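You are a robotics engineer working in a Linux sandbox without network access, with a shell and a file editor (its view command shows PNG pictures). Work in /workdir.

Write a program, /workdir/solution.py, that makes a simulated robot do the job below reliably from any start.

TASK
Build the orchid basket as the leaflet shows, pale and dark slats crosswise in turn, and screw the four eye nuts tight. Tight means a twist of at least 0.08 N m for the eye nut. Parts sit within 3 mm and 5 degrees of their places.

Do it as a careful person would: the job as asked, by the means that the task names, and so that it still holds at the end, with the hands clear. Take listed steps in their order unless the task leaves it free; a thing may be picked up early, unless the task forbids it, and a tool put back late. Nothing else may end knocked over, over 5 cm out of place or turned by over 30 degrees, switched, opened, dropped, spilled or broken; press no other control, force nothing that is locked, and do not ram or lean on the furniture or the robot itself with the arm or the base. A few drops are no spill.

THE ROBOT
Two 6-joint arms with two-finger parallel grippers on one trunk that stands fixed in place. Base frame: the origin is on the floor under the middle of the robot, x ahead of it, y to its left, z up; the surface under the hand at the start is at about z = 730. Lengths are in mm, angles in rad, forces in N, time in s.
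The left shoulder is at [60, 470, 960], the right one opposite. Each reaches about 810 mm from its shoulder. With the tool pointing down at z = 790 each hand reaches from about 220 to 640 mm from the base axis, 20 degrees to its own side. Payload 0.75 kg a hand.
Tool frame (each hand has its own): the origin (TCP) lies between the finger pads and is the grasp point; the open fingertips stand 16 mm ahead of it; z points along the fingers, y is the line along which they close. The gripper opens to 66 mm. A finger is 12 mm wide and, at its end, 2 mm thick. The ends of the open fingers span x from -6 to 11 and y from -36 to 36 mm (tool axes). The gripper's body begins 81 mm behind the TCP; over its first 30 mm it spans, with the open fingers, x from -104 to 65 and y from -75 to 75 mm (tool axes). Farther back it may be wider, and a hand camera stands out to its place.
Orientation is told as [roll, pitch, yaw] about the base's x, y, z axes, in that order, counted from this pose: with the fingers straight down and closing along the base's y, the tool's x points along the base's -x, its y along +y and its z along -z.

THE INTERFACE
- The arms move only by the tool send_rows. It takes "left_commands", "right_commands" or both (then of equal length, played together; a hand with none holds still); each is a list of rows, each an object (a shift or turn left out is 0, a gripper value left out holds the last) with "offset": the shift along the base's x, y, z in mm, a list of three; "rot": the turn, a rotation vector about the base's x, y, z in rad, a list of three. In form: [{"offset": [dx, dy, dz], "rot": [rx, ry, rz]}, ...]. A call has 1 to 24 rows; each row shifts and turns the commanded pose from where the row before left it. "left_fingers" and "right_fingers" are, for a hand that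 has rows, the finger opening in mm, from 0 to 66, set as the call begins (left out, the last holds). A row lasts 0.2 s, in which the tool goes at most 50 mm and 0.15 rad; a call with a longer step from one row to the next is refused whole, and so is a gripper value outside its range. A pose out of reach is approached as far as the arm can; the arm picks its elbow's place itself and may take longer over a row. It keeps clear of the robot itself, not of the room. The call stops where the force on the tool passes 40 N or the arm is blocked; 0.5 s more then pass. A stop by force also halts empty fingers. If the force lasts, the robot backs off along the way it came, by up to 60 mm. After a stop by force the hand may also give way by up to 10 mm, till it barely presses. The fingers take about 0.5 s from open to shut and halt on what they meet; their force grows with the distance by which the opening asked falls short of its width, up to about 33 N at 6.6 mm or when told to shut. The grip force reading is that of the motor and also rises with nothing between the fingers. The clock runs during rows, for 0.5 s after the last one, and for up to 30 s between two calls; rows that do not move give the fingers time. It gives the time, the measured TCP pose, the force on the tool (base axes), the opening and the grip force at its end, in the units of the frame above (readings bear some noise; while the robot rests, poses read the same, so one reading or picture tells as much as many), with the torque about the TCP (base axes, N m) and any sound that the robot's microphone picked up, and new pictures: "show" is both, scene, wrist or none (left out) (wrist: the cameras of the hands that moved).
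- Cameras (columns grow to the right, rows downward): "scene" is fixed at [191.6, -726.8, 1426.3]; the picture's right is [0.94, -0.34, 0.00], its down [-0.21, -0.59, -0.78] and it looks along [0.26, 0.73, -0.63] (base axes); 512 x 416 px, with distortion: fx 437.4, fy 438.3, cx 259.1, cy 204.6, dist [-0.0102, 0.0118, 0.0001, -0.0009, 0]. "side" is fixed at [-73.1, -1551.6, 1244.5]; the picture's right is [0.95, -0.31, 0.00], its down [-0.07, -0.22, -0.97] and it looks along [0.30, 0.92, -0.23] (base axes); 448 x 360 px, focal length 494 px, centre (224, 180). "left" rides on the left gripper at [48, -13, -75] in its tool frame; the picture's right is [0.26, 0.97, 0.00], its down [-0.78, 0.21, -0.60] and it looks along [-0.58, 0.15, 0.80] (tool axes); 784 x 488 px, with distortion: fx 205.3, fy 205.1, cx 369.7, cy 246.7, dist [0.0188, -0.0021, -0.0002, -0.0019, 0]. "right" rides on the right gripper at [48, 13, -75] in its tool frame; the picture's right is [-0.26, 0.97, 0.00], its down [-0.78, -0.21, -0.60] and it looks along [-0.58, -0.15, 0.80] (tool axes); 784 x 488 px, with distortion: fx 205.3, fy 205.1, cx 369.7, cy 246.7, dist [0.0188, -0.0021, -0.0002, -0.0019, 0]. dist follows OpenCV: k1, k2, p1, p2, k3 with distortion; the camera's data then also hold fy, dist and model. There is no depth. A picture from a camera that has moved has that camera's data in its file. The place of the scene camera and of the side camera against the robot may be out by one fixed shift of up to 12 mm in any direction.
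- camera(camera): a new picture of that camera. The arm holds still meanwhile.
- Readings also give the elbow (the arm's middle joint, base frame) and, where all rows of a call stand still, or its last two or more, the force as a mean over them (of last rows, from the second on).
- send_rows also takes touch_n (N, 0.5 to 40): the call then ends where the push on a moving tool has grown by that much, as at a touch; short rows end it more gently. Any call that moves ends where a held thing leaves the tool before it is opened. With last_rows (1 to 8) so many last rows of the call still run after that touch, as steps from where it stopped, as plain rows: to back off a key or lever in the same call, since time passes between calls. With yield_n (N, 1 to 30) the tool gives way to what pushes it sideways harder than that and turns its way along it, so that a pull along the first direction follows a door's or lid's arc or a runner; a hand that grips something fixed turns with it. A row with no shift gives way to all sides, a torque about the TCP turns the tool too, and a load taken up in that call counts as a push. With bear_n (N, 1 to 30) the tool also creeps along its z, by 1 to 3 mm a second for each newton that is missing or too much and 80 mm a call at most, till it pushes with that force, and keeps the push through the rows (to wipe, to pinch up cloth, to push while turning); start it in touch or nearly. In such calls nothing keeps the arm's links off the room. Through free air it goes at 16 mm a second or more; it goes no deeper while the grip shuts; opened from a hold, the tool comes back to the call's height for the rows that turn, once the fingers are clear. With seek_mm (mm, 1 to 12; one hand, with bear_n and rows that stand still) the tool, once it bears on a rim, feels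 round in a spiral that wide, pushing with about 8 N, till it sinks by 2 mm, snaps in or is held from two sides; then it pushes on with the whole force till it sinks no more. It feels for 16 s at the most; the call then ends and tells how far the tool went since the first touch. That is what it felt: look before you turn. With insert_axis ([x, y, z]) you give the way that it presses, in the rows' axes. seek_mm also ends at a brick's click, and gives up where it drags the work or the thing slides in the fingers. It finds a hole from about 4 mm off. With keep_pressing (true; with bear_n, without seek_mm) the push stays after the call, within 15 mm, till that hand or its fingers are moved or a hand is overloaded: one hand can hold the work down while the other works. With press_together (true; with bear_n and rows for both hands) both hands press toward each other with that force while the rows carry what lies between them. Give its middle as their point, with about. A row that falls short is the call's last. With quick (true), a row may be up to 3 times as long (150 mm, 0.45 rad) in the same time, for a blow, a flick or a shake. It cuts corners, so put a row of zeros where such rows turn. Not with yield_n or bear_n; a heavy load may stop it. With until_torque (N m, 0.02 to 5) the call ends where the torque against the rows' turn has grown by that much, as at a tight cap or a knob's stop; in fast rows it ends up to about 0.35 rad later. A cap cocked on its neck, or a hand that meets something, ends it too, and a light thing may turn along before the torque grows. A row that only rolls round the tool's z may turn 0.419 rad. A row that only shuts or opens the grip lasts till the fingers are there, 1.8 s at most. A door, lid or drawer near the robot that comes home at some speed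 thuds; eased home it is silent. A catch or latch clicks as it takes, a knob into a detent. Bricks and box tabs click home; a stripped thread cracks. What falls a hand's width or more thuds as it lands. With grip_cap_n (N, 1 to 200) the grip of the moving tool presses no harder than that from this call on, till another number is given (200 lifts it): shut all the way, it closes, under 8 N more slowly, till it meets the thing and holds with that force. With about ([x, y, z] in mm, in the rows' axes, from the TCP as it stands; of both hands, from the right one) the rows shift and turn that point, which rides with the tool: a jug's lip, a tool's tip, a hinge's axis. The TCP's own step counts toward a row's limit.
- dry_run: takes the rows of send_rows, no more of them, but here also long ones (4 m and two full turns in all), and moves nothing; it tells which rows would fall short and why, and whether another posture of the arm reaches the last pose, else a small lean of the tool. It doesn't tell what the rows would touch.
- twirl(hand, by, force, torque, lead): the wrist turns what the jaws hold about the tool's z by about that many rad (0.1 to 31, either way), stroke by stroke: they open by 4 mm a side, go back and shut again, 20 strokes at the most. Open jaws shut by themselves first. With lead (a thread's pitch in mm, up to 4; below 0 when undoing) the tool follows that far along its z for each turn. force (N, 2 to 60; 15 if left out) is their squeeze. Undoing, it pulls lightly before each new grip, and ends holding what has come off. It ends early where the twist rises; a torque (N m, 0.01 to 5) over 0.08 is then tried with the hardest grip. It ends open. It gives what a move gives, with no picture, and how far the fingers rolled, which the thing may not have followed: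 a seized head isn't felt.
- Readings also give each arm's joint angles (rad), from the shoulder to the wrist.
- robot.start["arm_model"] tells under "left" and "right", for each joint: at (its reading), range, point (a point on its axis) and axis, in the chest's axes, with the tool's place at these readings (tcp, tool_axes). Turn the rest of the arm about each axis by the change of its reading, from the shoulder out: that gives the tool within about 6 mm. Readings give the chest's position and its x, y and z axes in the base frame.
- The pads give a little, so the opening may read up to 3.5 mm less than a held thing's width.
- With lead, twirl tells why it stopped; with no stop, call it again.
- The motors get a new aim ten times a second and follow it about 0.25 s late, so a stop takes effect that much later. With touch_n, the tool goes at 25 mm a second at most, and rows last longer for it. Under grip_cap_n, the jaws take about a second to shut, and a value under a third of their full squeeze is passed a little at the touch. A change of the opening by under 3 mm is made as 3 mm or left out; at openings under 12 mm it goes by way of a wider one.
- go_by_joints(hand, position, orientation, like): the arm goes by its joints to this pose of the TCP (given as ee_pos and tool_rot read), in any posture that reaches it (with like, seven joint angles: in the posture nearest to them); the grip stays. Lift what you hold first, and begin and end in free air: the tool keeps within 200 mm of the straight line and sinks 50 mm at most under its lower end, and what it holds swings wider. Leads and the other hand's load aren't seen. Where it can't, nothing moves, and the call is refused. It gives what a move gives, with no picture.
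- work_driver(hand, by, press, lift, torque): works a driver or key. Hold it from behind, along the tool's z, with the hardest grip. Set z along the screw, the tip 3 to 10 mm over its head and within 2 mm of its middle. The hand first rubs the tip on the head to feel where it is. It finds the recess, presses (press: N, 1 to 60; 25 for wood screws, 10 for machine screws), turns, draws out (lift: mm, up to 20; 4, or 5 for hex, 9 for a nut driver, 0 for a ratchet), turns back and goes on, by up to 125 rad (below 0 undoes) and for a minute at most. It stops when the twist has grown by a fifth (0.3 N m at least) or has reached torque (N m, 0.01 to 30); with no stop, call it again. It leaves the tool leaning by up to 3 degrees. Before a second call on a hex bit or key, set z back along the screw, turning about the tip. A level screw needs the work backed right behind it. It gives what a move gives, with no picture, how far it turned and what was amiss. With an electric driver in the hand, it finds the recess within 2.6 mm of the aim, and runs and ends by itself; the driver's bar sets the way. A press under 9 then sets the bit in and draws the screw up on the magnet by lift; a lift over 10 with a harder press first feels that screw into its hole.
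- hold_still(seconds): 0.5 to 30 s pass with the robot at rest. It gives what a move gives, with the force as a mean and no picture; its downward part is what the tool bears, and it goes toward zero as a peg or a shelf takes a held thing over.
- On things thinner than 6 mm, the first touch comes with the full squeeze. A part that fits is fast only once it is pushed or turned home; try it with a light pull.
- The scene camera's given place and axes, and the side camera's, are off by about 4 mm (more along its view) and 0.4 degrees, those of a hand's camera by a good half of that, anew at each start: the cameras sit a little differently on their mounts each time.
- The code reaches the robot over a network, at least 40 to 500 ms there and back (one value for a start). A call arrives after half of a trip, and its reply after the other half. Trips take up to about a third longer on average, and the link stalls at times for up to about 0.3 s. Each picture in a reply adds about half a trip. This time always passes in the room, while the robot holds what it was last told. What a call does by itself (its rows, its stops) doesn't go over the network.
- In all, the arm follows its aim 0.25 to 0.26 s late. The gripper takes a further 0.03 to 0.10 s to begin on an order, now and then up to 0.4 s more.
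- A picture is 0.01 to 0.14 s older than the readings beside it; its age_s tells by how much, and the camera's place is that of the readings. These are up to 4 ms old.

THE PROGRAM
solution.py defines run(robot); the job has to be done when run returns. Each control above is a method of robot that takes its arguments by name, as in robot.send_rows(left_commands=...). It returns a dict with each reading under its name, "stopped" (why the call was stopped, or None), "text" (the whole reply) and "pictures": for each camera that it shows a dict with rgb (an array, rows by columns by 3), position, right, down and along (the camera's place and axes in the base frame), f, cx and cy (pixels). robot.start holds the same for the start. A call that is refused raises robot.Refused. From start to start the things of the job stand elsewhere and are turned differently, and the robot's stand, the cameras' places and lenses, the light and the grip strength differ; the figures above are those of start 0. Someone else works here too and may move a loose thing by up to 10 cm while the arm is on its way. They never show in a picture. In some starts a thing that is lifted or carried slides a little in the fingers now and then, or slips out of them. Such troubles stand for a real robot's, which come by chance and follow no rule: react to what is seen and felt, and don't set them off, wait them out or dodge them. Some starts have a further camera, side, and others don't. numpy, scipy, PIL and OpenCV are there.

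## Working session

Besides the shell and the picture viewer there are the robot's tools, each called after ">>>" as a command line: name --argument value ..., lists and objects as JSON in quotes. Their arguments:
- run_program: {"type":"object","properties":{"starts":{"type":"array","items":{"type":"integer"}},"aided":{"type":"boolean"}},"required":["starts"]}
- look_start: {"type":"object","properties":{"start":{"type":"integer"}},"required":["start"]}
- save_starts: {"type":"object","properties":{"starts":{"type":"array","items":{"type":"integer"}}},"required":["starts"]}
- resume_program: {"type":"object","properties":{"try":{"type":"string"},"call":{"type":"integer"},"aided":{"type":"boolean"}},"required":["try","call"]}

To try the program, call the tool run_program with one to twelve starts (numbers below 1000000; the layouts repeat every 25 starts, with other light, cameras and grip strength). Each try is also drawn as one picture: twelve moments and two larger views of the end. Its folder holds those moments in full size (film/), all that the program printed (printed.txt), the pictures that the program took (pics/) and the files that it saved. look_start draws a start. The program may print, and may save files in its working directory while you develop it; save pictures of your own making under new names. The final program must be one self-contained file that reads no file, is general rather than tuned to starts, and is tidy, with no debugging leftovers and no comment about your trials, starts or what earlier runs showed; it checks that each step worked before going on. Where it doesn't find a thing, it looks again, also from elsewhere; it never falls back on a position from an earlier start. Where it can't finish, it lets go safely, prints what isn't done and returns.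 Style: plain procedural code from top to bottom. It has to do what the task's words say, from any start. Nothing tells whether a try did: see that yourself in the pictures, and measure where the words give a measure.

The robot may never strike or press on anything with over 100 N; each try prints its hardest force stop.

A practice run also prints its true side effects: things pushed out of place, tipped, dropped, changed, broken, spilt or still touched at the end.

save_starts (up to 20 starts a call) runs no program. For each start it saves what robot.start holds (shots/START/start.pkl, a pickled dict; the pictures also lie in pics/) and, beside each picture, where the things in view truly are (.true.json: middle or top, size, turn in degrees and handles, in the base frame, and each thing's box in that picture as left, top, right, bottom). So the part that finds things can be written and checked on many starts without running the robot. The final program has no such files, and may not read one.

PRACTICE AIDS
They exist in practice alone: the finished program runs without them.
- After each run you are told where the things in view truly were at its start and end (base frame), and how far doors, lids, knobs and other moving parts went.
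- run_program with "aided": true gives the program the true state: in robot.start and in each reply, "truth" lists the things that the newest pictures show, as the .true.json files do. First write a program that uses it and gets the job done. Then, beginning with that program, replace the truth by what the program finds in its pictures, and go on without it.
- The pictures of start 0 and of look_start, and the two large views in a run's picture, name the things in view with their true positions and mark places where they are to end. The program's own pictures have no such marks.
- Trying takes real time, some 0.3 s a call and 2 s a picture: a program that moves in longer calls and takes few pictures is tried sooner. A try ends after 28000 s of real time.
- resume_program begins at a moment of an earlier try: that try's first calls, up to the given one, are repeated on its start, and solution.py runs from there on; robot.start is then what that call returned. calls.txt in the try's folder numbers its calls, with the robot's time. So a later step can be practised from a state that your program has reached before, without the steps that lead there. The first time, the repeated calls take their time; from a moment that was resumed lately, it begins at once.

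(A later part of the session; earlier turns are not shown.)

View /tmp/end_0.png

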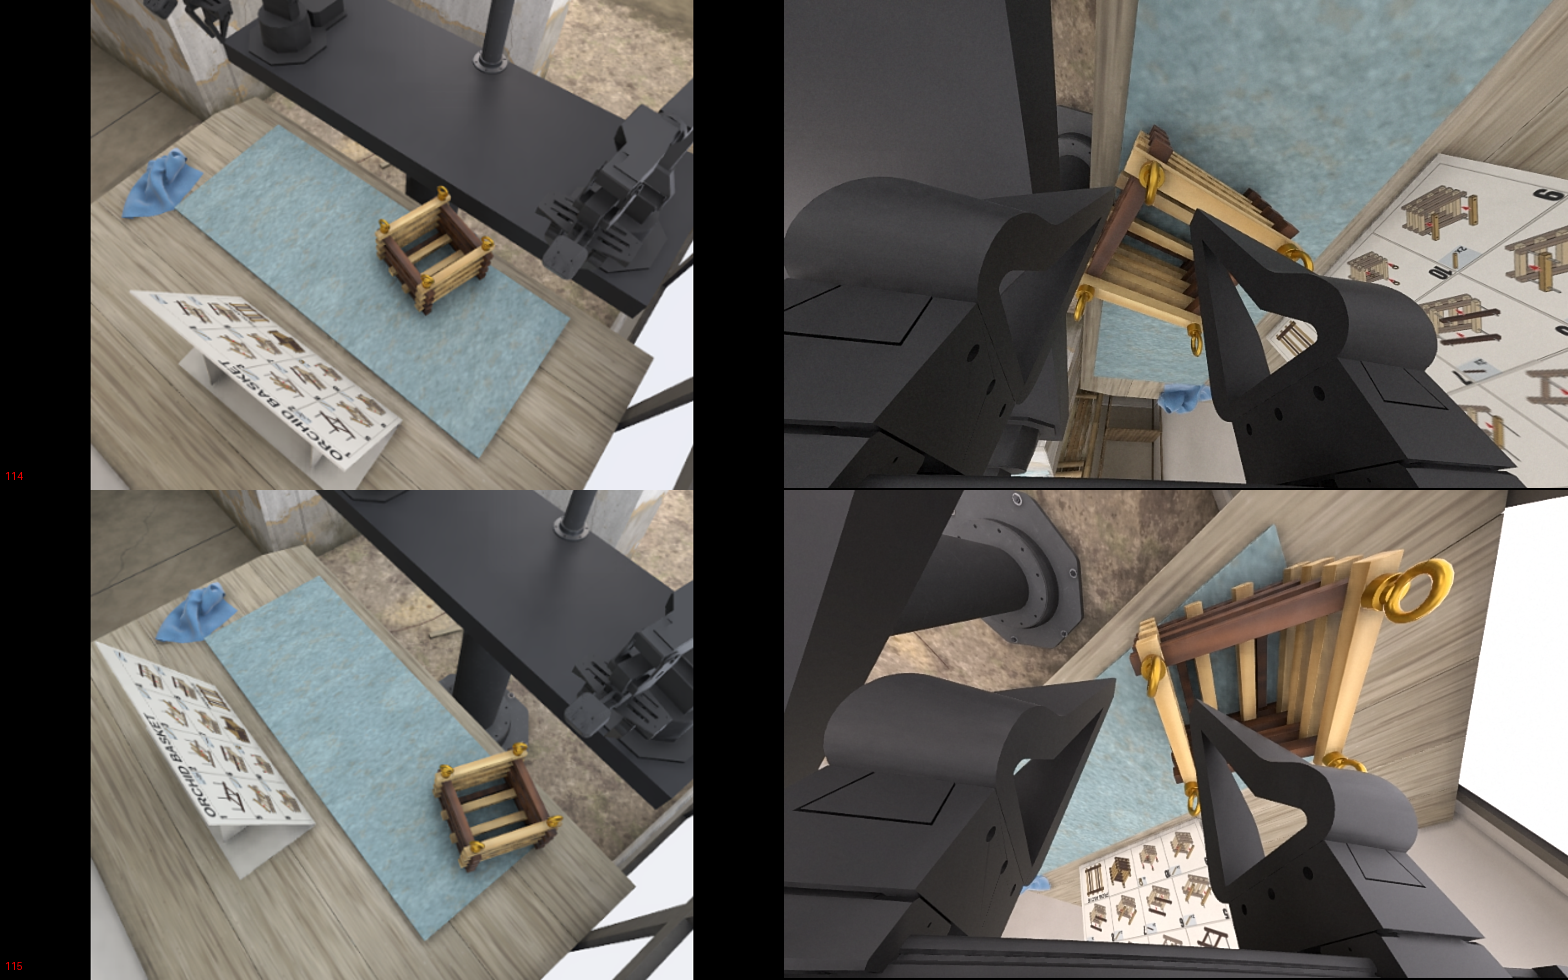

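View /tmp/end_1.png

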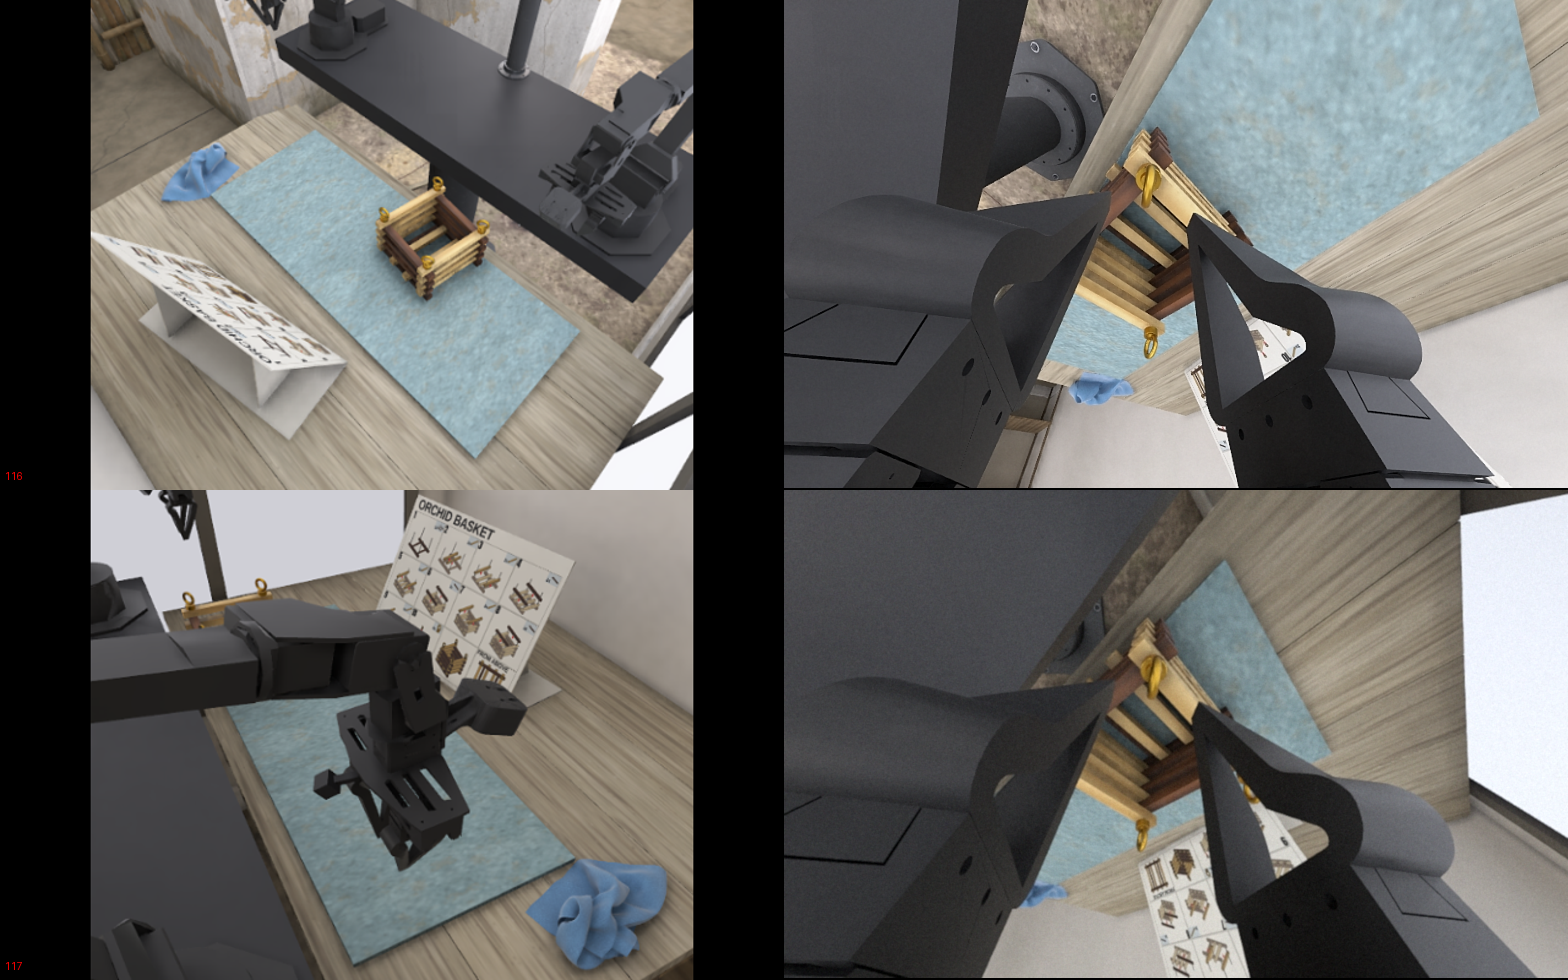

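View /workdir/runs/043_start117/film.png

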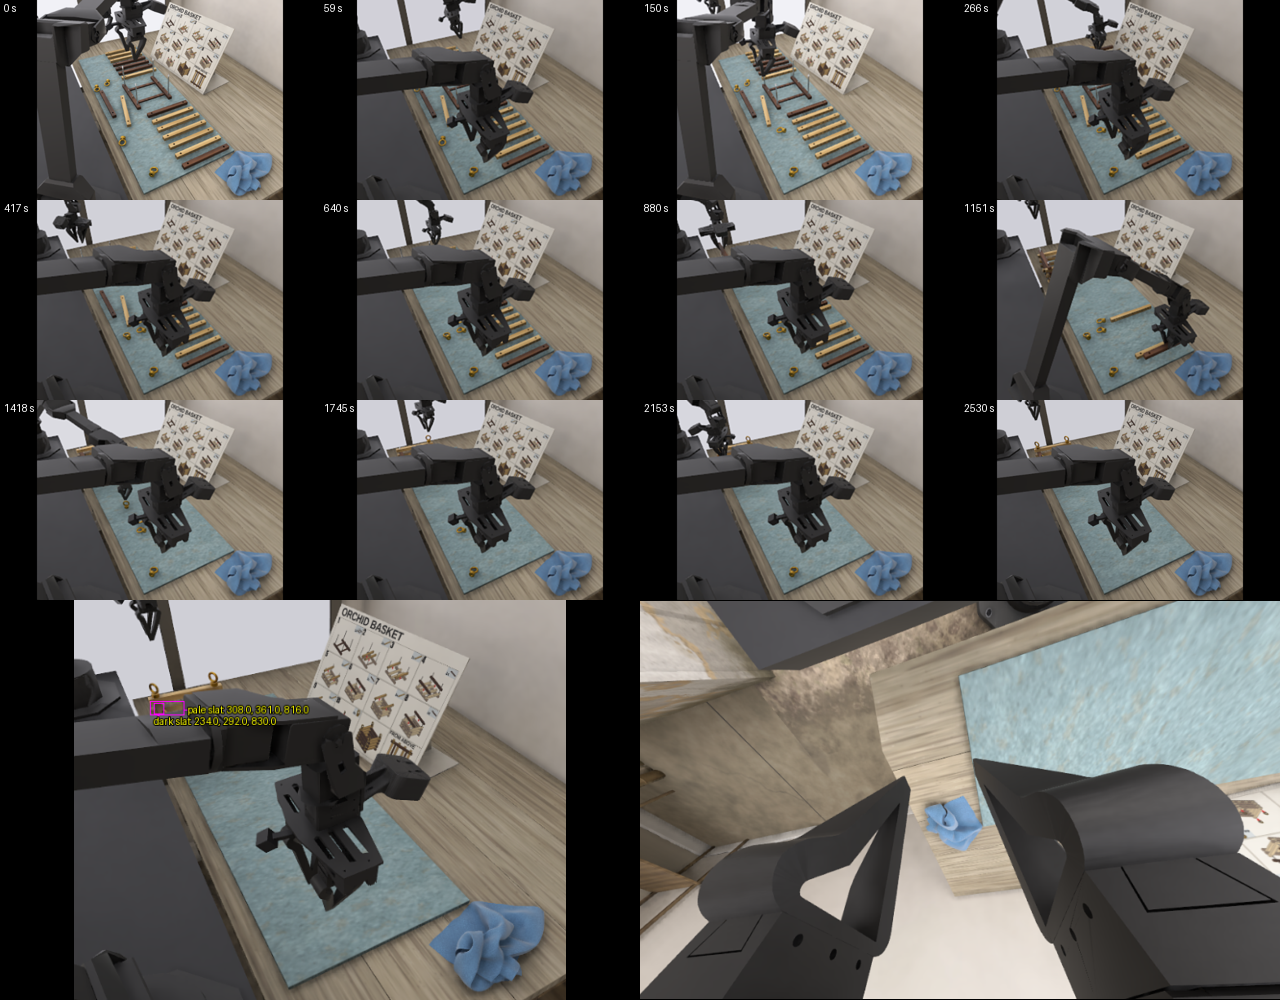

